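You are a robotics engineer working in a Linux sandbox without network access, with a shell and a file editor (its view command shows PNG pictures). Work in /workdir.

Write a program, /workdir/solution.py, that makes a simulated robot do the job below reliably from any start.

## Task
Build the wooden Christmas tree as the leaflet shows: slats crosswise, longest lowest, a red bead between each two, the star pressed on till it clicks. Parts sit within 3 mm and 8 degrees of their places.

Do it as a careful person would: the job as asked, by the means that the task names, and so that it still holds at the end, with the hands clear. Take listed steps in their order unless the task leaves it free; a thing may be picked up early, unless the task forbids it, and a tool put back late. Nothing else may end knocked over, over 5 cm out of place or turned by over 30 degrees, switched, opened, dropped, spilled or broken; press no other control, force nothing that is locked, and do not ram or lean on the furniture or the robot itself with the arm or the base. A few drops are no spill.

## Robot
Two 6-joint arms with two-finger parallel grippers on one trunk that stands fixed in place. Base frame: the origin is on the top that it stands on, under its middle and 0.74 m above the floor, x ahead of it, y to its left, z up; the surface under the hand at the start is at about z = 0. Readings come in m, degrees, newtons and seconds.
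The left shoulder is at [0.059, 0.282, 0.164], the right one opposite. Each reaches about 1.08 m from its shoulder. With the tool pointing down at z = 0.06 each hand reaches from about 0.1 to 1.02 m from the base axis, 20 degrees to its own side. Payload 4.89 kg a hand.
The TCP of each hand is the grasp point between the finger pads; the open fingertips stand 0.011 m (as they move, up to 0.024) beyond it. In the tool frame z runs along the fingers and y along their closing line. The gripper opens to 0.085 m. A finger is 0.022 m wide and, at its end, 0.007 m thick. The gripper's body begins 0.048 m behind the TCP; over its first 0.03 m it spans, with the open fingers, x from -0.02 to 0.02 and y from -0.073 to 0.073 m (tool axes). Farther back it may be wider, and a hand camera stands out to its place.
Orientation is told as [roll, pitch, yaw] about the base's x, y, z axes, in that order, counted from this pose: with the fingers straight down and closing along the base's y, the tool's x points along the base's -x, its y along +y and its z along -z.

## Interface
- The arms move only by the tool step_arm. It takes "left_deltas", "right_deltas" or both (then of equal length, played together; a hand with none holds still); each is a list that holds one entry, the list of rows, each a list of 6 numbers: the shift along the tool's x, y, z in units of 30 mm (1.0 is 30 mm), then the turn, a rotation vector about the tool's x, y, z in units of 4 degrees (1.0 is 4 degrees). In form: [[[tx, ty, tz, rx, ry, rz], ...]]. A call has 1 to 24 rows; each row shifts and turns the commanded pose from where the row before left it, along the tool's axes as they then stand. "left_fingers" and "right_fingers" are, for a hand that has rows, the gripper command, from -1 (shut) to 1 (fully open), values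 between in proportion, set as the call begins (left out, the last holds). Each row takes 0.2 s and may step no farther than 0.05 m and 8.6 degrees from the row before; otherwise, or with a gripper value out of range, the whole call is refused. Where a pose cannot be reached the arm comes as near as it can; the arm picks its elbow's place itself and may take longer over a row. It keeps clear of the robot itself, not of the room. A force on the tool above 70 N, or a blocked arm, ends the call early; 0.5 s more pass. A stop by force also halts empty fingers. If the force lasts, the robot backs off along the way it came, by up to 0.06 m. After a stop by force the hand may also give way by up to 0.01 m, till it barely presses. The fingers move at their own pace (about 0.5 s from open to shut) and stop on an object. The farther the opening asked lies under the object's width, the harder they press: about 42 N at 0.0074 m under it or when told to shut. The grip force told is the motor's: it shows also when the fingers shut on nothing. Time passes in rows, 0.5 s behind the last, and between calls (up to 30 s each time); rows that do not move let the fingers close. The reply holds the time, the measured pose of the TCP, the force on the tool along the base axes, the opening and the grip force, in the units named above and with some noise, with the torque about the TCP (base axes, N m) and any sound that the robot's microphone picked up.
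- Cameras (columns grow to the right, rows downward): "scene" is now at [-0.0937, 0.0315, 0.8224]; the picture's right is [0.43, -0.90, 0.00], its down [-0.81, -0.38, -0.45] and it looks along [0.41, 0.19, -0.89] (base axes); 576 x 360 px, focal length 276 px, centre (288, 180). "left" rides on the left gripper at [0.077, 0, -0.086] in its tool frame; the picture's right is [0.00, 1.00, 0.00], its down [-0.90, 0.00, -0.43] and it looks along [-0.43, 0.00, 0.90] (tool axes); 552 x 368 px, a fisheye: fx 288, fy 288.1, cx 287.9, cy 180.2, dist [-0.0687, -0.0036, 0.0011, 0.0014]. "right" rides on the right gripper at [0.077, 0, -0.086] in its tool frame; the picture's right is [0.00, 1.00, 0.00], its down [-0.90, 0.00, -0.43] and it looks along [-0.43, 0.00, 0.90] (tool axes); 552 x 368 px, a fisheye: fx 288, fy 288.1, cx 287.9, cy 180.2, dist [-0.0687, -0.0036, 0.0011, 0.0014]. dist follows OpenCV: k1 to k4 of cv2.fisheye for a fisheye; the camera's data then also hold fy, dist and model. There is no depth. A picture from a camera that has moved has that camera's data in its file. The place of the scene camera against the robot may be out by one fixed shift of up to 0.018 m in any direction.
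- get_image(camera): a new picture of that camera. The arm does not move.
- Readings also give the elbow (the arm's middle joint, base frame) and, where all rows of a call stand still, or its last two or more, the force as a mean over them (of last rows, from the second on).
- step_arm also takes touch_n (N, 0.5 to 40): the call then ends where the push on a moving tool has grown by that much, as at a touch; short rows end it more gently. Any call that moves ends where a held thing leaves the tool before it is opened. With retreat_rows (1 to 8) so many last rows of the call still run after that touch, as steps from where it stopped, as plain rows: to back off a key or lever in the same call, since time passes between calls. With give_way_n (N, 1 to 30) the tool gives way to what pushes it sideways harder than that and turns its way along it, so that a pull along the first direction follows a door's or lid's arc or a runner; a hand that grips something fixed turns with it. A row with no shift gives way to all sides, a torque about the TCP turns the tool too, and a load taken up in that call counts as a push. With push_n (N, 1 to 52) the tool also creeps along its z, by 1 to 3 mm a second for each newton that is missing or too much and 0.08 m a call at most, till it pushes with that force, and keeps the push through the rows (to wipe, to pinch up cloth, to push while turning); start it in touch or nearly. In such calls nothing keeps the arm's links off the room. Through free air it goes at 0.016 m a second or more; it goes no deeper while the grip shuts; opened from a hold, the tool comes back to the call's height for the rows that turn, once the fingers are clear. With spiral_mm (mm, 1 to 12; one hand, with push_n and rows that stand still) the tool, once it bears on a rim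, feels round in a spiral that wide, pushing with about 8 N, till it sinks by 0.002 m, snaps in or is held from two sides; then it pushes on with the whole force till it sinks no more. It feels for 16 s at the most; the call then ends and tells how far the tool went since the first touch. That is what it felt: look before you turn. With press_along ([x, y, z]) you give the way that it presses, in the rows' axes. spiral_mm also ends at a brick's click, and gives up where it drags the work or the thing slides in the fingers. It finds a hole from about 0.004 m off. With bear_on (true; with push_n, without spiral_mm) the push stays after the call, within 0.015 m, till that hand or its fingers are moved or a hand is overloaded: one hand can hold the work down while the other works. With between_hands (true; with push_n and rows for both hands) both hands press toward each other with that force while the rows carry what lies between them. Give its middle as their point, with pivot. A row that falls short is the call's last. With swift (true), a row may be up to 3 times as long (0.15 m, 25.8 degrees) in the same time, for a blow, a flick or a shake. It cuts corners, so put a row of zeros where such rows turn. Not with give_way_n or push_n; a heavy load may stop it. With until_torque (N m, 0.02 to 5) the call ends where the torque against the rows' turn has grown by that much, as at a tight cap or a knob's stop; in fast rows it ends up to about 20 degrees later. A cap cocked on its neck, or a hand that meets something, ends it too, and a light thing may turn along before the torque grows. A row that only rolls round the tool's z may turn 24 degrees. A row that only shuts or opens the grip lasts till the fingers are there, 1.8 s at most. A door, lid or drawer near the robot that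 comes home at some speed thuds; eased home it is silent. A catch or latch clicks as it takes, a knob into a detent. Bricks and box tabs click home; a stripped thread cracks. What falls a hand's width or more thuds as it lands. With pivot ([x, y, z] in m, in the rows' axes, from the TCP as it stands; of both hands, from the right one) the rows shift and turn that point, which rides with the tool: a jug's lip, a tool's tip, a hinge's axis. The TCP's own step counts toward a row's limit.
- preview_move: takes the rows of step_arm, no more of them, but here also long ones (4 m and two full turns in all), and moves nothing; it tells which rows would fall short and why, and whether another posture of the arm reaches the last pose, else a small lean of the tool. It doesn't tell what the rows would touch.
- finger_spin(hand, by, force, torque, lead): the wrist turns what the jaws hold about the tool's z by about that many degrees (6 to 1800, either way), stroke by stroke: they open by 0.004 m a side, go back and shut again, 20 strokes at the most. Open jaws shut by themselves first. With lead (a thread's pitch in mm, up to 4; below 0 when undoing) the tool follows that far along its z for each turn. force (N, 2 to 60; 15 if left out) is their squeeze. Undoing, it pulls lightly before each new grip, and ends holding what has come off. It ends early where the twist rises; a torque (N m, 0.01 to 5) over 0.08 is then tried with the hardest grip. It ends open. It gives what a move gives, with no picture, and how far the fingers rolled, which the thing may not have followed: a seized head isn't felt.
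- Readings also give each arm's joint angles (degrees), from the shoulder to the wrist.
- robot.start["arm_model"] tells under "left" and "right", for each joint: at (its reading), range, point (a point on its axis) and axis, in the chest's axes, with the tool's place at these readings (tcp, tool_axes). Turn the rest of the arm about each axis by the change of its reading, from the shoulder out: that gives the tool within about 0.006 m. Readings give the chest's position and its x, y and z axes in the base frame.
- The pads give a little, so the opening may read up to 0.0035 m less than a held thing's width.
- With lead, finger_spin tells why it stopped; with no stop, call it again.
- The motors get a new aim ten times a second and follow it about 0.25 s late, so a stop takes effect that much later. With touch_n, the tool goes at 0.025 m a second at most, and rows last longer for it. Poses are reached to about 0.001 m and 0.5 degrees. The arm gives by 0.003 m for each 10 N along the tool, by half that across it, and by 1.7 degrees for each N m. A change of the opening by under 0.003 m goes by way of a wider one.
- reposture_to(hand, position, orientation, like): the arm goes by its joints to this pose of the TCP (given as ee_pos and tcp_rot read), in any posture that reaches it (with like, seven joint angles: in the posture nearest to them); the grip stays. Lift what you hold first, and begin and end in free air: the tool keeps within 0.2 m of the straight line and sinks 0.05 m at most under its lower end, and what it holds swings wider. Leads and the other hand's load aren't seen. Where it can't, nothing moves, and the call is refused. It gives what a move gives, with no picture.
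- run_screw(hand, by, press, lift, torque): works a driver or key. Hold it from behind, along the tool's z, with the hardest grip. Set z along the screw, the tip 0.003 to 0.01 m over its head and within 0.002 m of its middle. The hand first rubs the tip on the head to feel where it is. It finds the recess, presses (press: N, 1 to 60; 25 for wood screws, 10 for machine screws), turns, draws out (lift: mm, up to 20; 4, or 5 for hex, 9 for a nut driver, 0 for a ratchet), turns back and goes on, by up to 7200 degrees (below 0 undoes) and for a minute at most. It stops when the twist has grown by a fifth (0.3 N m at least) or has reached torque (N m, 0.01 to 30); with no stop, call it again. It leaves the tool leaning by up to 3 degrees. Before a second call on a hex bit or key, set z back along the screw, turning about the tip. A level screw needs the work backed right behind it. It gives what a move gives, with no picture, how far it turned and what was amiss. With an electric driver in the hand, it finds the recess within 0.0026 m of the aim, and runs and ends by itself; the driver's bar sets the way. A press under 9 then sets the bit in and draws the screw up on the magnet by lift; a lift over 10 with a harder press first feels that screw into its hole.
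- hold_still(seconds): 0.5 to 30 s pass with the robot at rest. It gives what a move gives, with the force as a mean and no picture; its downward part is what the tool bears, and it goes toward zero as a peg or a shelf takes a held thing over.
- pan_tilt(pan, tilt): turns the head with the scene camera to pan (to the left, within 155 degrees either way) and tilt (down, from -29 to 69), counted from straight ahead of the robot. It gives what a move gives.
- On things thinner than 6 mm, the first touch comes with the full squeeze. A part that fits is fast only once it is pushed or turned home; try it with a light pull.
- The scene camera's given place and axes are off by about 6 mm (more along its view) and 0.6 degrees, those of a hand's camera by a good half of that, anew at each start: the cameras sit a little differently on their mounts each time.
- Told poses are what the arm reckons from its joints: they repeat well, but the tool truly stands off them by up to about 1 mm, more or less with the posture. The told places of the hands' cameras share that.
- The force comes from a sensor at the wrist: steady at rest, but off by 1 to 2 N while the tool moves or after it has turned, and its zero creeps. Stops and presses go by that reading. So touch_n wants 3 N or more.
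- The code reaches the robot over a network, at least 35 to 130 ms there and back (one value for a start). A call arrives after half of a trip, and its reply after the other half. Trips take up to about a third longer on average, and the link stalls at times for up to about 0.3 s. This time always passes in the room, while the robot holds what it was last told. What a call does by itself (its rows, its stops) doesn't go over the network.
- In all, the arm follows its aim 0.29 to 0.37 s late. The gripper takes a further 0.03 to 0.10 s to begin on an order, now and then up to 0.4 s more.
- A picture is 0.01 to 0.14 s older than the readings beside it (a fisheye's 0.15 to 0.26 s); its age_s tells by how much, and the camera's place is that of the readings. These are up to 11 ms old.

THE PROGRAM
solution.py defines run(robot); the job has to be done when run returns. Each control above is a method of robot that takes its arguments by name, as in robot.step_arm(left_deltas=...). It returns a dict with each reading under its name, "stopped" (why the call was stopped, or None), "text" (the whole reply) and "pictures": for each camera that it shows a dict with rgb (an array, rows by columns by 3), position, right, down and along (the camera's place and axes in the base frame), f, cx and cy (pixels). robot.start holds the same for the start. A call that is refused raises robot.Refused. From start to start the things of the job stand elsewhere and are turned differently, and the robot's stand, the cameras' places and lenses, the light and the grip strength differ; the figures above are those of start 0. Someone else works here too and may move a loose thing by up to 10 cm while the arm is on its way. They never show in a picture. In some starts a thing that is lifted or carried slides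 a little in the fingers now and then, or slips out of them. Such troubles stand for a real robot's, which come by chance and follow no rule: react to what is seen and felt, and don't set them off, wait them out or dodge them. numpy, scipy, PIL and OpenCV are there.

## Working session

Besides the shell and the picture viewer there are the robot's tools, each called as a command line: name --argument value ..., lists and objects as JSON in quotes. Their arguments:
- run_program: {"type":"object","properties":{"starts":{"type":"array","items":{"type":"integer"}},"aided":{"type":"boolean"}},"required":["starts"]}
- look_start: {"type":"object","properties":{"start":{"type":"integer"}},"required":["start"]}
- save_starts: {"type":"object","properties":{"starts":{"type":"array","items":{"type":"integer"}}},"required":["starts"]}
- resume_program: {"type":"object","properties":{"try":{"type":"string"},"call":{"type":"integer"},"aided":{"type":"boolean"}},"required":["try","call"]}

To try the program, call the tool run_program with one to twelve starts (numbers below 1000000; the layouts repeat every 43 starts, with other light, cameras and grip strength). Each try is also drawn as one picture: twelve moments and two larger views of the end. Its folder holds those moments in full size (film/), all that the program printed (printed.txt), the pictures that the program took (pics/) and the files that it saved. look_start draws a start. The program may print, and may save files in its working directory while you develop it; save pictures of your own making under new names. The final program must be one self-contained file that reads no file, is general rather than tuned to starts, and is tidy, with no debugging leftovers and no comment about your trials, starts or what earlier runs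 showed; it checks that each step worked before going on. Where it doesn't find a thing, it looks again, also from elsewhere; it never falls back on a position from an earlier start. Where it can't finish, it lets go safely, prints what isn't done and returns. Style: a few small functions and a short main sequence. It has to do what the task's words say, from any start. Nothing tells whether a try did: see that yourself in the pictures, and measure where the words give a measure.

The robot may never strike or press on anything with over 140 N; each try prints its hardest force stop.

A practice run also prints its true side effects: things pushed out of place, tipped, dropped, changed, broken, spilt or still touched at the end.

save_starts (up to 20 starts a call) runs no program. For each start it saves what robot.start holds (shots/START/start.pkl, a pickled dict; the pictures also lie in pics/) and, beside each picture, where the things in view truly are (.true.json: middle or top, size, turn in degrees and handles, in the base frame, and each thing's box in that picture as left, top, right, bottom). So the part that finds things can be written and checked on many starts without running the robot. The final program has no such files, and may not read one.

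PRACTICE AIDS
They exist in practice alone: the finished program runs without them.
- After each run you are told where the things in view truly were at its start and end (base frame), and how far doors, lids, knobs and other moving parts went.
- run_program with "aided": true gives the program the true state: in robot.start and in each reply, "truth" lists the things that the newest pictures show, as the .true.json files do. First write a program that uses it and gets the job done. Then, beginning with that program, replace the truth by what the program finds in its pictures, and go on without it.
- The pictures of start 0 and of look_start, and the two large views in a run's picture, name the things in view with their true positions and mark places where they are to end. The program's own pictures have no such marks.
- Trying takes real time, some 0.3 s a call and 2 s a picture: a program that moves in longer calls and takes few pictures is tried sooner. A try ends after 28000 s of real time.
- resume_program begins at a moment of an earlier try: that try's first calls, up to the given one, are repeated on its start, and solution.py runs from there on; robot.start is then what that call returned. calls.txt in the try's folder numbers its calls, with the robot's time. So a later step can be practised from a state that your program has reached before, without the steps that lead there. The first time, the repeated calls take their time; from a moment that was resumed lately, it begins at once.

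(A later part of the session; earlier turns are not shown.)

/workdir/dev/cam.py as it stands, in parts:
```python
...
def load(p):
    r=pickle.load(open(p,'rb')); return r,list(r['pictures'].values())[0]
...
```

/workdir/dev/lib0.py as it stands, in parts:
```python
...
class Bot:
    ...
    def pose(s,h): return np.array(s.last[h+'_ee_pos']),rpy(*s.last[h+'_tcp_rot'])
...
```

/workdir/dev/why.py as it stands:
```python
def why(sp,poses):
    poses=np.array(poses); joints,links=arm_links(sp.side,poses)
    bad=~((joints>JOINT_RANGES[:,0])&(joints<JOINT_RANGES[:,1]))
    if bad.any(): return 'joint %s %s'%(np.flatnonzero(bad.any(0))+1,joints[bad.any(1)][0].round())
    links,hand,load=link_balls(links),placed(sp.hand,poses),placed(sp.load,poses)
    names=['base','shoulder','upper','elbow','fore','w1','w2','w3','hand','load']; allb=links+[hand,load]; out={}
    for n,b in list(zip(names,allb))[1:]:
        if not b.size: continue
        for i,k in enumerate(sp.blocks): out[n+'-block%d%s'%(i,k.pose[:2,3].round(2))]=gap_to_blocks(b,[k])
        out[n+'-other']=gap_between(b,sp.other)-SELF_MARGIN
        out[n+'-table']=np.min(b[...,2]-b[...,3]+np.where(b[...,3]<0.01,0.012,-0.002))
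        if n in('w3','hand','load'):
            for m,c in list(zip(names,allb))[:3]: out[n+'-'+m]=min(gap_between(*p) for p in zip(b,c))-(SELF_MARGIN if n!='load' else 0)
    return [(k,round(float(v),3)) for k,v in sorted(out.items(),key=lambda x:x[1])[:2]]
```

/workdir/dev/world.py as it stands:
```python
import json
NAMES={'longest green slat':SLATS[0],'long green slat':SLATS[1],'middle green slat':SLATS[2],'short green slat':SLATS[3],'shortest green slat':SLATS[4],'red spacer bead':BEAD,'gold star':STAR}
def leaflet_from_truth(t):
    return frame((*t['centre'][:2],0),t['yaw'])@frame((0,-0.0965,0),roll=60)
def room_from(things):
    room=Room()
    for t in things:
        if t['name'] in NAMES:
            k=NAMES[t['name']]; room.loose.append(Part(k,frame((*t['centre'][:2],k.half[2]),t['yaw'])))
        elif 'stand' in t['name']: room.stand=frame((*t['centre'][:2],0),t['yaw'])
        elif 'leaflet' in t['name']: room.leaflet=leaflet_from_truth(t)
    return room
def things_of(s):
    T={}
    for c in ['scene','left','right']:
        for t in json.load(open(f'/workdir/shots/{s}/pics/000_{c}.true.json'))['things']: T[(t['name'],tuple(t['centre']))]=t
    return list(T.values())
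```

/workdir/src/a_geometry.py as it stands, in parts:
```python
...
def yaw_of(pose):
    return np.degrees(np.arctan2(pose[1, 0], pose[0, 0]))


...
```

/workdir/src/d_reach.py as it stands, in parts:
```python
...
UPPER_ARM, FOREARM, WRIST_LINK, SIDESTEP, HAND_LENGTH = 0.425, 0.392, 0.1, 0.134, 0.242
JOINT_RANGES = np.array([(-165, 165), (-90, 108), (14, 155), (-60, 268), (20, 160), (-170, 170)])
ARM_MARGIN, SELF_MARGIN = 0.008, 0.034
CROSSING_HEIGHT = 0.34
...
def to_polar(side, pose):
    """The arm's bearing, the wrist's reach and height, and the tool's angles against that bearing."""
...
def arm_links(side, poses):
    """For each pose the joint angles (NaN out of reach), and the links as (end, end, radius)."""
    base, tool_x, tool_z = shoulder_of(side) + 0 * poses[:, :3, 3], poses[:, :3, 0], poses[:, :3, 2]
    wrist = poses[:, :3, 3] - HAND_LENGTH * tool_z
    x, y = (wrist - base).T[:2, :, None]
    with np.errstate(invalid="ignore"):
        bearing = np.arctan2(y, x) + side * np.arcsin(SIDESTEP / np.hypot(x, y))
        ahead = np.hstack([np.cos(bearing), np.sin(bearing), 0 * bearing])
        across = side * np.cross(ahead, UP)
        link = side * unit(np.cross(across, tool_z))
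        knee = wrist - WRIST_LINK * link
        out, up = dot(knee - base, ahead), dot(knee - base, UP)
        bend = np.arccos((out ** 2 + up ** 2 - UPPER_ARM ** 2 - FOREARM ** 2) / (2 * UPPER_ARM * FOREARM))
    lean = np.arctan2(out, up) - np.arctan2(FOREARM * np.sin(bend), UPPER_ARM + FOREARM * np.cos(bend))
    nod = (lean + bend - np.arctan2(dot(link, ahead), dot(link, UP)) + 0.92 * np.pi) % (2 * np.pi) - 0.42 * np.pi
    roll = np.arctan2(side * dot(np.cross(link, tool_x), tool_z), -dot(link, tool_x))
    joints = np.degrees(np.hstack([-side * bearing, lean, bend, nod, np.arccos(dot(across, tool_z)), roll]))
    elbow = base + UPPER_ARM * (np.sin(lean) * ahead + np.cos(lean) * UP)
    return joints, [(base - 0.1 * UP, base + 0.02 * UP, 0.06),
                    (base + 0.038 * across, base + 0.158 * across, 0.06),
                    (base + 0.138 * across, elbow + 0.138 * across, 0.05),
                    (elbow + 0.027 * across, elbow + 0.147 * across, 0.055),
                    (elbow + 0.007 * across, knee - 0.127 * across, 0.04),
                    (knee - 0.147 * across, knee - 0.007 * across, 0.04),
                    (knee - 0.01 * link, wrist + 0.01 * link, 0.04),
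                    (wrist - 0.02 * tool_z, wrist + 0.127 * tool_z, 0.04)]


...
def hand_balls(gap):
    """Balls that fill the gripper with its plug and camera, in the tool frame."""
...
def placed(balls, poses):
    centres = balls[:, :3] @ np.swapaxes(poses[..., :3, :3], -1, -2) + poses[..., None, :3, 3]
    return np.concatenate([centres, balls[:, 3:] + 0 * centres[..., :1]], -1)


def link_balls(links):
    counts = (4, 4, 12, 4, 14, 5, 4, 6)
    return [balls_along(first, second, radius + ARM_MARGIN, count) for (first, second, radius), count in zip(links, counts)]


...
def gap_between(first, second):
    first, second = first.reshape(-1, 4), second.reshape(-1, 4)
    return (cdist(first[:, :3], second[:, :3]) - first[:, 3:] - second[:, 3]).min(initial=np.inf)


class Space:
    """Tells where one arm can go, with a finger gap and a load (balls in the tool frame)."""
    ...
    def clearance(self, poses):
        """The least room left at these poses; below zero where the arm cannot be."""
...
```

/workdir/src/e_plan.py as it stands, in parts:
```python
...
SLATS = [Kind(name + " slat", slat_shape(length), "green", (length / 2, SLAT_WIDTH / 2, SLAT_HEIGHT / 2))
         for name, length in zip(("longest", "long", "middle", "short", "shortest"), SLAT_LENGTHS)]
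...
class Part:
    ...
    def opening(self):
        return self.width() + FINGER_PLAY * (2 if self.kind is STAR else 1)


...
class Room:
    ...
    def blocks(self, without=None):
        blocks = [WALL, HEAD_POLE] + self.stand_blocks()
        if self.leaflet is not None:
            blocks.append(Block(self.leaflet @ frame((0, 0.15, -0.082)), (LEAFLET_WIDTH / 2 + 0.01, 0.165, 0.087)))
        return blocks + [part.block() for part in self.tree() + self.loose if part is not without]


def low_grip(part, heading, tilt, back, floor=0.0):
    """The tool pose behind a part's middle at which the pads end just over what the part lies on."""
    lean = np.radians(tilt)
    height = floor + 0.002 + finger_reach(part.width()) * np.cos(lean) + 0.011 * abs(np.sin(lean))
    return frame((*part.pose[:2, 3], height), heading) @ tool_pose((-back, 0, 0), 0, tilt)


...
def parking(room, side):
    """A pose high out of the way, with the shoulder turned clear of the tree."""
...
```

```bash
cd /workdir && cat > dev/t6.py <<'E'
import sys,pickle,time,json,re; sys.path.insert(0,'dev')
for f in ['src/a_geometry.py','src/b_shapes.py','src/c_vision.py','src/d_reach.py','src/e_plan.py','dev/world.py','dev/why.py']: exec(open(f).read())
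np.set_printoptions(suppress=True,precision=3,linewidth=200)
ARM_MARGIN=0
D=json.load(open('runs/005_start1/prev.json')); res=[]
for i,d in enumerate(D[:250]):
    m=re.search(r'row (\d): ([^;]*); short by ([\d.]+) m and ([\d.]+) deg',d['text'])
    if m and m.group(1)=='2' and 'row 1' not in d['text'] and 'body' in m.group(2):
        p1,p2=np.array(d['p1']),np.array(d['p2']); P=np.eye(4); P[:3,:3]=d['R']; P[:3,3]=p2+(p1-p2)/0.47*float(m.group(3))
        j,l=arm_links(1,P[None])
        if not np.isfinite(j).all(): continue
        l=link_balls(l); hand=placed(hand_balls(0.085),P[None])
        out={}
        for n,b in zip(['fore','w1','w2','w3','hand'],l[4:]+[hand]):
            for k,c in zip(['base','shoulder','upper'],l[:3]):
                if n=='fore' and k=='upper': continue
                out[n+'-'+k]=gap_between(b,c)
        o=sorted(out.items(),key=lambda x:x[1]); res.append((o[0][0],round(o[0][1],3),o[1][0],round(o[1][1],3),j[0].round(),P[2,3],to_polar(1,P).round(2)))
for r in sorted(res,key=lambda r:r[:2])[::2]: print(*r)
E
python dev/t6.py
```

```text
fore-base 0.038 w1-base 0.038 [ -70.  -23.  159.  122.   85. -160.] 0.015 [  70.5     0.2     0.08 -159.26  -15.      0.  ]
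fore-base 0.039 w1-base 0.04 [ -62.  -22.  159.  123.   83. -153.] 0.015 [  61.51    0.2     0.08 -152.51  -15.      0.  ]
fore-base 0.039 w1-base 0.04 [ -82.  -18.  159.  119.   69. -139.] 0.015 [  81.66    0.21    0.06 -134.6   -30.      0.  ]
fore-base 0.039 w1-base 0.039 [ -81.  -17.  159.  122.   68. -134.] 0.015 [  81.38    0.21    0.06 -130.22  -30.      0.  ]
fore-base 0.04 w1-base 0.04 [-41. -22. 159. 159. 111.  41.] 0.1 [ 40.94   0.2    0.15  45.23 -30.     0.  ]
fore-base 0.041 w1-base 0.042 [-20. -15. 159. 126. 114. 130.] 0.015 [ 20.35   0.22   0.06 125.55 -30.    -0.  ]
fore-base 0.041 w1-base 0.042 [ 42. -16. 159. 136. 103. 117.] 0.015 [-42.43   0.22   0.08 115.84 -15.     0.  ]
fore-base 0.042 w2-upper 0.042 [-53. -15. 159. 144.  90. -11.] 0.015 [ 52.96   0.22   0.09 -11.08  -0.     0.  ]
fore-base 0.042 w1-base 0.043 [  35.  -15.  159.  140.   76. -109.] 0.015 [ -35.33    0.22    0.08 -107.93  -15.      0.  ]
fore-base 0.042 w2-upper 0.042 [-34. -15. 159. 144.  90. -70.] 0.015 [ 34.12   0.22   0.09 -69.79   0.     0.  ]
fore-base 0.042 w2-upper 0.042 [-59. -15. 159. 144.  90. -55.] 0.015 [ 59.08   0.22   0.09 -54.94   0.    -0.  ]
fore-base 0.042 w2-upper 0.042 [  20.  -15.  159.  144.   90. -144.] 0.015 [ -19.71    0.22    0.09 -144.21    0.     -0.  ]
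fore-base 0.042 w2-upper 0.042 [ 38. -15. 159. 144.  90. -22.] 0.015 [-38.2    0.22   0.09 -22.01  -0.     0.  ]
fore-base 0.042 w1-base 0.042 [ -65.  -14.  159.  127.   66. -128.] 0.015 [  64.68    0.22    0.06 -124.47  -30.     -0.  ]
fore-base 0.042 w2-upper 0.042 [  5. -15. 159. 144.  90. -65.] 0.015 [ -5.41   0.22   0.09 -64.51   0.     0.  ]
hand-base 0.014 hand-shoulder 0.016 [-33. -31. 152.  96. 122. 131.] 0.1 [ 33.14   0.21   0.12 123.48 -40.     0.  ]
hand-base 0.018 hand-shoulder 0.022 [ 25. -31. 153.  99. 124. 126.] 0.1 [-25.16   0.21   0.12 118.89 -40.     0.  ]
hand-base 0.035 hand-shoulder 0.044 [-22. -13. 158. 112. 114. 148.] 0.015 [ 22.49   0.21   0.04 141.33 -40.     0.  ]
hand-base 0.04 w2-upper 0.055 [-25.  -8. 157. 121. 119. 138.] 0.015 [ 25.34   0.23   0.04 130.11 -40.     0.  ]
hand-base 0.06 hand-shoulder 0.066 [-60. -68. 127.  65. 104.  67.] 0.3 [ 60.39   0.04   0.37  67.73 -15.     0.  ]
hand-shoulder 0.008 hand-upper 0.033 [ -1. -34. 135.  66. 111. 153.] 0.2 [  1.33   0.23   0.22 146.24 -40.    -0.  ]
hand-shoulder 0.011 hand-upper 0.033 [-91. -67. 143.  80.  76. -73.] 0.2 [ 91.04   0.09   0.27 -73.15 -15.     0.  ]
hand-shoulder 0.011 hand-upper 0.037 [ -19.  -53.  142.   66.   57. -128.] 0.2 [  18.94    0.15    0.22 -121.06  -40.      0.  ]
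hand-shoulder 0.014 hand-base 0.021 [-46. -65. 143.  85. 104.  66.] 0.2 [ 45.7    0.1    0.27  66.43 -15.     0.  ]
hand-shoulder 0.015 hand-upper 0.034 [  6. -32. 134.  66. 109. 156.] 0.2 [ -6.1    0.24   0.22 150.17 -40.     0.  ]
hand-shoulder 0.015 hand-upper 0.034 [-12. -53. 154. 101.  90.  44.] 0.1 [11.85  0.14  0.18 43.8  -0.   -0.  ]
hand-shoulder 0.016 hand-upper 0.025 [-35. -76. 152. 106.  87.  -5.] 0.2 [ 34.57   0.06   0.25  -5.24 -30.    -0.  ]
hand-shoulder 0.017 hand-upper 0.033 [ 45. -31. 133.  65. 107. 159.] 0.2 [-44.92   0.24   0.22 152.83 -40.     0.  ]
hand-shoulder 0.018 hand-base 0.023 [ 45. -41. 154. 101. 118. 114.] 0.1 [-44.91   0.18   0.15 111.45 -30.     0.  ]
hand-shoulder 0.019 hand-upper 0.031 [  4. -44. 153. 109.  90. -13.] 0.1 [ -4.37   0.18   0.18 -12.51  -0.     0.  ]
hand-shoulder 0.019 hand-upper 0.027 [ 25. -44. 153. 109.  90.   2.] 0.1 [-25.44   0.18   0.18   2.41   0.    -0.  ]
hand-shoulder 0.022 hand-upper 0.04 [-39. -53. 157. 107.  75. -76.] 0.1 [ 39.37   0.14   0.17 -76.22 -15.    -0.  ]
hand-shoulder 0.023 hand-upper 0.04 [ -55.  -60.  140.   80.   90. -141.] 0.2 [  55.3     0.12    0.28 -141.21    0.      0.  ]
hand-shoulder 0.023 hand-upper 0.034 [ -8. -56. 140.  84.  90.  81.] 0.2 [ 7.89  0.14  0.28 81.25  0.    0.  ]
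hand-shoulder 0.024 hand-upper 0.035 [-16. -50. 138.  78. 101. 131.] 0.2 [ 16.14   0.17   0.27 130.41 -15.     0.  ]
hand-shoulder 0.024 hand-upper 0.032 [-19. -81. 144.  78.  89.  -5.] 0.2 [ 18.8    0.03   0.27  -4.72 -15.     0.  ]
hand-shoulder 0.024 hand-upper 0.035 [-25. -74. 157. 116.  66. -32.] 0.2 [ 25.25   0.06   0.22 -38.96 -40.    -0.  ]
hand-shoulder 0.024 hand-upper 0.033 [ 19. -56. 140.  84.  90. 100.] 0.2 [-19.14   0.14   0.28  99.78   0.     0.  ]
hand-shoulder 0.025 hand-upper 0.036 [  6. -73. 157. 116.  66. -33.] 0.2 [ -5.84   0.07   0.22 -40.02 -40.    -0.  ]
hand-shoulder 0.025 hand-base 0.028 [ 17. -46. 140.  80. 117. 119.] 0.2 [-16.86   0.18   0.25 115.35 -30.     0.  ]
hand-shoulder 0.025 hand-base 0.026 [ 48. -43. 157. 109. 120.  98.] 0.1 [-48.36   0.17   0.15  97.22 -30.     0.  ]
hand-shoulder 0.025 hand-upper 0.037 [-37. -49. 138.  78. 101. 134.] 0.2 [ 37.09   0.17   0.27 132.74 -15.     0.  ]
hand-shoulder 0.025 hand-upper 0.04 [ -2. -58. 140.  82.  90.  50.] 0.2 [ 1.65  0.13  0.28 49.61  0.   -0.  ]
hand-shoulder 0.026 hand-upper 0.04 [ -33.  -22.  159.  108.   81. -163.] 0.015 [  32.54    0.2     0.06 -160.82  -30.      0.  ]
hand-shoulder 0.026 hand-upper 0.041 [-17. -48. 155. 106.  75. -93.] 0.1 [ 16.7    0.16   0.17 -92.48 -15.     0.  ]
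hand-shoulder 0.027 hand-upper 0.04 [ -31.  -45.  154.  105.   75. -104.] 0.1 [  30.9     0.17    0.17 -103.4   -15.      0.  ]
hand-shoulder 0.028 hand-upper 0.038 [-28. -48. 137.  77.  99. 142.] 0.2 [ 27.75   0.17   0.27 141.3  -15.     0.  ]
hand-shoulder 0.028 hand-upper 0.043 [-36. -61. 140.  80.  90. -27.] 0.2 [ 35.64   0.11   0.28 -26.8   -0.     0.  ]
hand-shoulder 0.028 hand-upper 0.041 [-62. -74. 145.  84.  82. -31.] 0.2 [ 61.84   0.06   0.27 -31.79 -15.     0.  ]
hand-shoulder 0.028 hand-upper 0.04 [ -39.  -45.  153.  104.   76. -107.] 0.1 [  39.15    0.17    0.17 -106.06  -15.      0.  ]
hand-shoulder 0.028 hand-upper 0.039 [  -7.  -12.  156.  104.   83. -171.] 0.015 [   6.6     0.22    0.04 -168.91  -40.      0.  ]
hand-shoulder 0.03 hand-upper 0.039 [ -54.  -12.  155.  104.   86. -176.] 0.015 [  53.69    0.22    0.04 -174.23  -40.      0.  ]
hand-shoulder 0.03 hand-upper 0.039 [ -29.  -48.  137.   77.   82. -146.] 0.2 [  28.53    0.17    0.27 -145.45  -15.     -0.  ]
hand-shoulder 0.031 hand-upper 0.039 [   6.  -48.  137.   77.   81. -144.] 0.2 [  -5.76    0.17    0.27 -142.85  -15.      0.  ]
hand-shoulder 0.031 hand-upper 0.042 [ -14.  -44.  153.  104.   76. -111.] 0.1 [  13.99    0.18    0.17 -110.37  -15.     -0.  ]
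hand-shoulder 0.033 hand-upper 0.043 [  0. -47. 154. 106.  90. -74.] 0.1 [ -0.23   0.16   0.18 -73.95   0.     0.  ]
hand-shoulder 0.036 hand-upper 0.047 [ 43. -41. 151. 101. 102. 127.] 0.1 [-42.82   0.19   0.17 125.81 -15.     0.  ]
hand-shoulder 0.038 hand-base 0.045 [-17. -12. 156. 108. 108. 158.] 0.015 [ 17.01   0.22   0.04 151.97 -40.     0.  ]
hand-shoulder 0.065 hand-base 0.072 [-61. -61. 125.  60. 104. 106.] 0.3 [ 61.02   0.08   0.37 105.14 -15.     0.  ]
hand-shoulder 0.084 hand-base 0.087 [-61. -71. 129.  73.  93.  10.] 0.3 [ 60.9    0.03   0.37  10.06 -15.    -0.  ]
hand-shoulder 0.089 hand-base 0.097 [-62. -59. 125.  66.  90.   3.] 0.3 [61.53  0.09  0.38  2.83 -0.   -0.  ]
hand-upper 0.03 hand-shoulder 0.071 [ -61.  -58.  123.   37.   77. -156.] 0.3 [  60.82    0.08    0.35 -152.31  -30.      0.  ]
hand-upper 0.061 hand-shoulder 0.065 [-60. -67. 124.  57.  90. -97.] 0.3 [ 59.77   0.04   0.38 -96.7    0.     0.  ]
w2-shoulder 0.043 w2-upper 0.044 [ 16.  33. 160. 231. 101.  13.] 0.015 [-16.38   0.22   0.04  16.7  -40.     0.  ]
w2-shoulder 0.044 w2-upper 0.044 [-53.  19. 159. 208.  89.  -2.] 0.015 [ 53.25   0.24   0.06  -2.1  -30.     0.  ]
w2-shoulder 0.044 w2-upper 0.045 [ 17.  34. 160. 233.  94.   4.] 0.015 [-17.48   0.22   0.04   5.58 -40.     0.  ]
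w2-shoulder 0.045 w2-upper 0.046 [ 20.  25. 159. 208.  57. -50.] 0.015 [-20.43   0.24   0.04 -57.19 -40.    -0.  ]
w2-upper 0.037 w2-shoulder 0.039 [ -2.  -3. 160. 168. 100.  39.] 0.015 [  2.4    0.23   0.08  39.73 -15.     0.  ]
w2-upper 0.038 w2-shoulder 0.039 [-47.  -3. 160. 168. 100.  40.] 0.015 [ 47.01   0.23   0.08  40.61 -15.     0.  ]
w2-upper 0.038 w2-shoulder 0.04 [ -3.   4. 160. 172. 119.  74.] 0.015 [  2.81   0.24   0.06  76.37 -30.     0.  ]
w2-upper 0.039 w2-shoulder 0.04 [ 26.   4. 160. 172.  61. -75.] 0.015 [-26.44   0.24   0.06 -76.5  -30.     0.  ]
w2-upper 0.039 fore-base 0.04 [ 42.  -7. 160. 159.  76. -65.] 0.015 [-41.86   0.23   0.08 -66.02 -15.     0.  ]
w2-upper 0.04 w2-shoulder 0.043 [ 11.  -2. 159. 156.  60. -93.] 0.015 [-10.92   0.24   0.06 -92.74 -30.     0.  ]
w2-upper 0.04 w2-shoulder 0.041 [ 56.   7. 159. 179. 118.  66.] 0.015 [-56.47   0.24   0.06  68.68 -30.    -0.  ]
w2-upper 0.04 w2-shoulder 0.041 [ 44.   8. 159. 180. 117.  64.] 0.015 [-43.52   0.24   0.06  66.71 -30.     0.  ]
w2-upper 0.041 w2-shoulder 0.042 [ -3.  13. 159. 178.  50. -81.] 0.015 [  3.34   0.25   0.04 -83.   -40.     0.  ]
w2-upper 0.042 fore-base 0.043 [-39. -12. 159. 145.  75. -97.] 0.015 [ 39.14   0.23   0.08 -96.98 -15.     0.  ]
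w2-upper 0.042 fore-base 0.042 [ 56. -10. 159. 136. 117. 117.] 0.015 [-56.26   0.22   0.06 113.63 -30.     0.  ]
w2-upper 0.043 fore-base 0.045 [ 29.  -5. 159. 148. 119. 102.] 0.015 [-28.68   0.24   0.06 100.46 -30.    -0.  ]
w2-upper 0.043 w2-shoulder 0.046 [  4.   1. 159. 147. 128. 110.] 0.015 [ -3.64   0.24   0.04 105.37 -40.     0.  ]
w2-upper 0.043 fore-base 0.046 [ -75.   -3.  159.  138.   54. -118.] 0.015 [  75.34    0.23    0.04 -112.3   -40.      0.  ]
w2-upper 0.043 fore-base 0.044 [  3. -11. 159. 134. 117. 119.] 0.015 [ -2.72   0.22   0.06 115.84 -30.     0.  ]
w2-upper 0.044 w2-shoulder 0.045 [ 33.  15. 159. 197.  70. -38.] 0.015 [-32.86   0.24   0.06 -41.91 -30.     0.  ]
w2-upper 0.044 w2-shoulder 0.045 [ 31.  12. 159. 190. 113.  49.] 0.015 [-31.21   0.25   0.06  52.77 -30.     0.  ]
w2-upper 0.045 w2-shoulder 0.045 [ 16.   0. 159. 198. 100.  12.] 0.1 [-15.83   0.22   0.12  15.79 -40.    -0.  ]
w2-upper 0.046 w2-shoulder 0.046 [ 41.  17. 159. 201. 106.  29.] 0.015 [-40.79   0.24   0.06  32.59 -30.     0.  ]
```

```bash
cd /workdir && sed -i 's/(14, 155)/(12, 158)/; s/ARM_MARGIN, SELF_MARGIN = 0.008, 0.034/ARM_MARGIN, SELF_MARGIN = 0.008, 0.02/; s/(20, 160), (-170, 170)\])/(20, 160), (-169, 169)])/' src/d_reach.py && cat > dev/t7.py <<'E'
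import sys,pickle,time; sys.path.insert(0,'dev')
for f in ['src/a_geometry.py','src/b_shapes.py','src/c_vision.py','src/d_reach.py','src/e_plan.py','dev/world.py','dev/why.py']: exec(open(f).read().replace("link = side * unit","link = FLIP * side * unit"))
np.set_printoptions(suppress=True,precision=3,linewidth=200)
FLIP=1
for s in map(int,sys.argv[1:]):
    room=room_from(things_of(s)); room.loose=[p for p in room.loose if p.kind is not SLATS[0]]; p=[p for p in room.loose if p.kind is SLATS[1]][0]
    print('start',s,p.pose[:2,3],round(yaw_of(p.pose)),'stand',room.stand[:2,3])
    for side,fl in((1,1),(1,-1),(-1,1),(-1,-1)):
        FLIP=1; sp=Space(side,room.blocks(p),parking(room,-side),p.opening()); FLIP=fl; ok=[]
        for end in(0,180):
            for tilt in(-65,-55,-45,-30,-15,0,10,20,30,40,46):
                bs=[b for b in(-0.073,-0.04,0.01,0.025,0.04,0.055,0.073) if sp.clearance([low_grip(p,yaw_of(p.pose)+end,tilt,b)])>0]
                if bs: ok.append('%s%d:%d..%d'%('ab'[end>0],tilt,bs[0]*1000,bs[-1]*1000))
        if ok: print('   ',side,fl,' '.join(ok))
E
export OMP_NUM_THREADS=1; python dev/t7.py $(seq 0 19)
```

```text
start 0 [0.194 0.46 ] -62 stand [0.129 0.213]
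    1 1 a-65:-73..10 a-55:-73..-40 a-45:-73..-40 a-30:-73..-73 b30:73..73 b40:55..73 b46:40..73
    1 -1 a-55:-73..10 a-45:-73..-40 a-30:-73..-73 b30:73..73 b40:40..73 b46:10..73
    -1 1 a-55:-73..-40 a-45:-73..-73 b46:73..73
    -1 -1 a-65:-73..10 a-55:-73..-40 a-45:-73..-73 b46:40..73
start 1 [0.288 0.421] -90 stand [0.342 0.15 ]
    1 1 a-65:10..40 a-55:10..10 a-45:-40..-40 a-30:-73..-40 a-15:-73..-73 a10:55..73 a20:10..73 a30:-40..73 a40:-40..73 a46:-73..73 b-65:-73..55 b-55:-73..25 b-45:-73..10 b-30:-73..-40 b-15:-73..-40 b20:73..73 b30:40..73 b40:25..55 b46:10..55
    1 -1 a-65:55..73 a-55:10..73 a-45:10..73 a-30:-73..73 a-15:-73..73 a0:-73..73 a10:-73..73 a20:-73..73 a30:-73..73 a40:-73..73 a46:-73..40 b-55:10..25 b-45:-40..10 b-30:-73..73 b-15:-73..73 b0:-73..73 b10:-73..73 b20:-73..73 b30:-73..73 b40:-73..40 b46:-73..25
    -1 1 a-45:-73..-73 b40:55..55 b46:40..55
    -1 -1 a-65:10..10 a-55:-40..40 a-45:-73..25 a-30:-73..-73 b30:55..73 b40:10..55 b46:10..55
start 2 [0.241 0.488] -95 stand [0.216 0.209]
    1 1 a10:55..55 a20:10..10 b-65:10..40 b-55:-73..25 b-45:-73..-40 b-30:-73..-40
    1 -1 a-65:25..40 a-55:10..25 a-30:-73..-40 a-15:40..55 a0:10..73 a10:10..55 a20:10..55 a30:10..73 a40:-40..25 a46:-40..-40 b0:-73..-73 b20:73..73 b30:40..73 b40:25..40 b46:10..25
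start 3 [0.178 0.343] 92 stand [0.396 0.156]
    1 1 a20:73..73 a30:40..73 a40:10..73 a46:10..73 b-65:-73..25 b-55:-73..25 b-45:-73..10 b-30:-73..-40
    1 -1 a10:40..73 a20:10..73 a30:10..73 a40:10..55 a46:10..40 b-55:-40..25 b-45:-40..25 b-30:-73..10 b-15:-73..-40
    -1 1 a40:73..73 a46:73..73 b-45:-73..-73
    -1 -1 a46:73..73 b-65:-73..-40 b-55:-73..-40 b-45:-73..-73
start 4 [0.208 0.281] -86 stand [0.365 0.149]
    1 1 a-65:-40..73 a-55:-73..73 a-45:-73..73 a-30:-73..40 a-15:-73..-40 a0:-73..-73 b0:73..73 b10:25..73 b20:10..73 b30:-40..73 b40:-73..73 b46:-73..73
    1 -1 a-45:73..73 a-30:25..73 a-15:10..73 a0:-73..10 a10:-73..-40 a20:-73..-73 b-15:55..73 b0:10..73 b10:-40..55 b20:-73..10 b30:-73..-73 b40:-73..-73 b46:-73..-73
    -1 1 a-55:10..25 a-45:-73..25 a-30:-73..25 a-15:-73..25 a0:-73..-40 a10:-73..-73 b-15:73..73 b0:25..73 b10:10..73 b20:10..73 b30:10..73 b40:10..73 b46:10..73
    -1 -1 a-65:-40..40 a-55:-73..10 a-45:-73..-40 a-30:-73..-40 b20:73..73 b30:40..73 b40:25..73 b46:10..73
start 5 [0.213 0.347] -52 stand [0.329 0.126]
    1 1 a-65:40..55 a-55:10..55 a-45:10..55 a-30:-73..25 a-15:-73..-40 b10:55..73 b20:10..73 b30:10..73 b40:-40..25 b46:-40..10
    1 -1 a-45:10..55 a-30:-73..40 a-15:-73..10 a0:-73..-40 a10:-73..-73 b0:40..73 b10:10..73 b20:10..73 b30:-40..73 b40:-40..25 b46:-40..10
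    -1 -1 a-65:40..55 a-55:10..55 a-45:10..40 b40:25..25 b46:-40..10
start 6 [0.275 0.364] -79 stand [0.429 0.144]
    1 1 a-65:-73..73 a-55:-73..73 a-45:-73..73 a-30:-73..25 a-15:-73..-40 a0:-73..-73 b0:73..73 b10:40..73 b20:10..73 b30:10..73 b40:-40..73 b46:-73..73
    1 -1 a-55:55..73 a-45:25..73 a-30:10..73 a-15:-73..73 a0:-73..73 a10:-73..55 a20:-73..-73 b-15:25..73 b0:-73..73 b10:-73..73 b20:-73..55 b30:-73..25 b40:-73..-40 b46:-73..-40
    -1 1 a-55:-73..55 a-45:-73..40 a-30:-73..-40 a-15:-73..-40 b10:55..73 b20:25..73 b30:10..73 b40:10..73 b46:-40..73
    -1 -1 a-45:25..73 a-30:-73..-40 b30:10..73 b40:-40..40 b46:-73..-40
start 7 [0.243 0.394] 75 stand [0.26  0.157]
    1 1 a-65:-73..-40 a-55:-73..-40 a-45:-73..-73 b-55:-40..-40 b-45:-73..-73 b20:55..73 b30:25..55
    1 -1 a10:10..73 a20:-73..73 a30:-40..40 a40:-73..10 a46:-73..-40 b-65:55..73 b-55:40..73 b-45:10..73 b-30:-40..55 b-15:-73..73 b0:55..73 b10:55..73 b20:40..73 b30:25..73 b40:10..73 b46:10..55
start 8 [0.111 0.251] -69 stand [0.338 0.075]
    1 1 a-65:-40..73 a-55:-73..73 a-45:-73..55 a-30:-73..10 a-15:-73..-40 b10:40..73 b20:10..73 b30:-40..73 b40:-73..73 b46:-73..73
    1 -1 a-55:73..73 a-45:25..55 a-30:10..10 a-15:-73..-40 a0:-73..-40 a10:-73..-73 b-15:73..73 b0:25..73 b10:10..73 b20:10..55 b30:-40..25 b40:-73..-40 b46:-73..-40
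    -1 1 a-55:-73..-40 a-45:-73..-73 b20:73..73 b30:55..73 b40:40..73 b46:25..73
    -1 -1 a-65:-73..-40 a-55:-73..-73 b30:55..55
start 9 [0.204 0.283] -75 stand [0.387 0.12 ]
    1 1 a-65:-40..73 a-55:-73..73 a-45:-73..73 a-30:-73..55 a-15:-73..-40 a0:-73..-73 b0:73..73 b10:25..73 b20:10..73 b30:-40..73 b40:-73..73 b46:-73..73
    1 -1 a-45:40..73 a-30:10..73 a-15:-40..55 a0:-73..-40 a10:-73..-40 a20:-73..-73 b-15:55..73 b0:10..73 b10:-40..73 b20:-73..40 b30:-73..-40 b40:-73..-40 b46:-73..-40
    -1 1 a-55:-73..55 a-45:-73..40 a-30:-73..40 a-15:-73..25 a0:-73..-40 a10:-73..-73 b-15:73..73 b0:25..73 b10:10..73 b20:10..73 b30:-40..73 b40:-40..73 b46:-40..73
    -1 -1 a-65:-73..-40 a-55:-73..-73 a-30:-40..-40 b20:73..73 b30:25..40 b46:73..73
start 10 [0.228 0.381] -103 stand [0.313 0.128]
    1 1 a-65:-73..-40 a-55:-73..-40 a-45:-73..-73 b-65:-73..-40 b-55:-73..-73 b40:55..73 b46:40..73
    1 -1 a-65:73..73 a-55:40..73 a-45:10..73 a-30:-40..40 a-15:-73..-40 a20:73..73 a30:73..73 a40:55..73 a46:40..73 b10:40..73 b20:10..73 b30:-40..40 b40:-40..-40 b46:-73..-40
start 11 [0.224 0.427] -59 stand [0.311 0.202]
    1 1 a-65:40..73 a-55:25..40 a-45:10..10 a-30:-73..-40 a-15:-73..-73 b20:55..73 b30:25..73 b40:10..10 b46:10..10
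    1 -1 a-55:25..73 a-45:10..55 a-30:-73..55 a-15:-73..10 a0:-73..-73 b0:55..73 b10:10..73 b20:10..73 b30:-40..73 b40:-40..10 b46:-73..10
    -1 -1 a-65:40..55
start 12 [0.209 0.376] -130 stand [0.348 0.15 ]
    1 1 a-65:-73..-73 b-65:-73..10 b-55:-73..-40 b-45:-73..-40 b-30:-73..-73
    1 -1 a-55:-73..-73 a-45:-73..-73 a0:73..73 a10:73..73 a20:40..73 a30:25..73 a40:10..73 a46:10..40 b46:73..73
start 13 [0.271 0.503] -96 stand [0.278 0.271]
    1 1 a0:73..73 a10:10..73 a20:-40..73 a30:-73..55 a40:-73..-40 a46:-73..-73 b-65:-73..73 b-55:-73..73 b-45:-73..55 b-30:-73..25 b-15:-73..10 b0:-73..-73
    1 -1 a-65:55..73 a-55:40..73 a-45:10..73 a-30:-40..73 a-15:-73..73 a0:-73..73 a10:-73..73 a20:-73..73 a30:-73..73 a40:-73..-40 a46:-73..-40 b-45:55..55 b-30:-40..25 b-15:-73..10 b0:-73..10 b10:-73..73 b20:-73..73 b30:-73..55 b40:-73..-40 b46:-73..-40
start 14 [0.209 0.386] -110 stand [0.28  0.156]
    1 1 a-65:-73..-40 a-55:-73..-73 a-45:-73..-73 b-65:-73..-40 b-55:-73..-73 b-45:-73..-73 b46:73..73
    1 -1 a-15:-73..-73 a20:73..73 a30:73..73 a40:55..73 a46:40..73 b20:55..73
start 15 [0.24  0.416] -74 stand [0.255 0.168]
    1 1 a-65:25..55 a-55:10..25 a-45:-40..10 a-30:-73..-40 b20:73..73 b30:40..73 b40:10..25 b46:10..25
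    1 -1 a-65:55..73 a-55:10..73 a-45:-40..73 a-30:-73..73 a-15:-73..40 a0:-73..-40 b0:40..73 b10:10..73 b20:-40..73 b30:-73..73 b40:-73..25 b46:-73..25
    -1 -1 a-65:25..55 a-55:10..40 a-45:10..25 a-30:-73..-73 b30:73..73 b40:10..25 b46:10..25
start 16 [0.211 0.466] -101 stand [0.393 0.204]
    1 1 b-65:-73..10 b-55:-73..-40 b-45:-73..-40 b-30:-73..-73
    1 -1 a0:73..73 a10:55..73 a20:40..73 a30:25..73 a40:10..55 a46:10..25
start 17 [0.161 0.269] -127 stand [0.398 0.075]
    1 1 a-65:25..55 a-55:10..40 a-45:10..10 a-30:-73..-40 a-15:-73..-73 b20:55..73 b30:25..73 b40:10..40 b46:10..25
    1 -1 a-65:73..73 a-55:25..73 a-45:10..73 a-30:-40..73 a-15:-73..40 a0:-73..-40 b0:40..73 b10:10..73 b20:-40..73 b30:-73..55 b40:-73..10 b46:-73..-40
start 18 [0.249 0.388] -106 stand [0.311 0.137]
    1 1 a-65:-73..-40 a-55:-73..-40 a-45:-73..-73 a20:40..73 a30:25..73 a40:10..25 b-65:-73..-40 b-55:-73..-40 b-45:-73..-40 b-30:-73..-73 b40:73..73 b46:55..73
    1 -1 a-65:55..73 a-55:40..73 a-45:10..73 a-30:-40..73 a-15:-73..73 a0:-73..73 a10:40..73 a20:25..73 a30:25..73 a40:10..73 a46:10..55 b-30:-73..-73 b0:55..73 b10:-73..73 b20:-73..73 b30:-73..40 b40:-73..-40 b46:-73..-40
start 19 [0.278 0.384] -82 stand [0.389 0.077]
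    1 1 a-65:-73..73 a-55:-73..73 a-45:-73..40 a-30:-73..10 a-15:-73..-40 a30:73..73 a40:55..73 a46:55..73 b-65:-73..-73 b10:55..73 b20:25..73 b30:10..73 b40:-40..73 b46:-40..73
    1 -1 a-65:73..73 a-55:10..73 a-45:-40..73 a-30:-73..73 a-15:-73..73 a0:-73..73 a10:-73..73 a20:-73..73 a30:73..73 a40:55..73 a46:55..73 b-15:10..73 b0:-73..73 b10:-73..73 b20:-73..73 b30:-73..73 b40:-73..55 b46:-73..40
    -1 1 a-55:-73..-40 a-45:-73..-73 b40:73..73 b46:55..73
    -1 -1 a-65:73..73 a-55:-73..73 a-45:-73..55 a-30:-73..-40 b30:25..73 b40:-40..73 b46:-73..73
```

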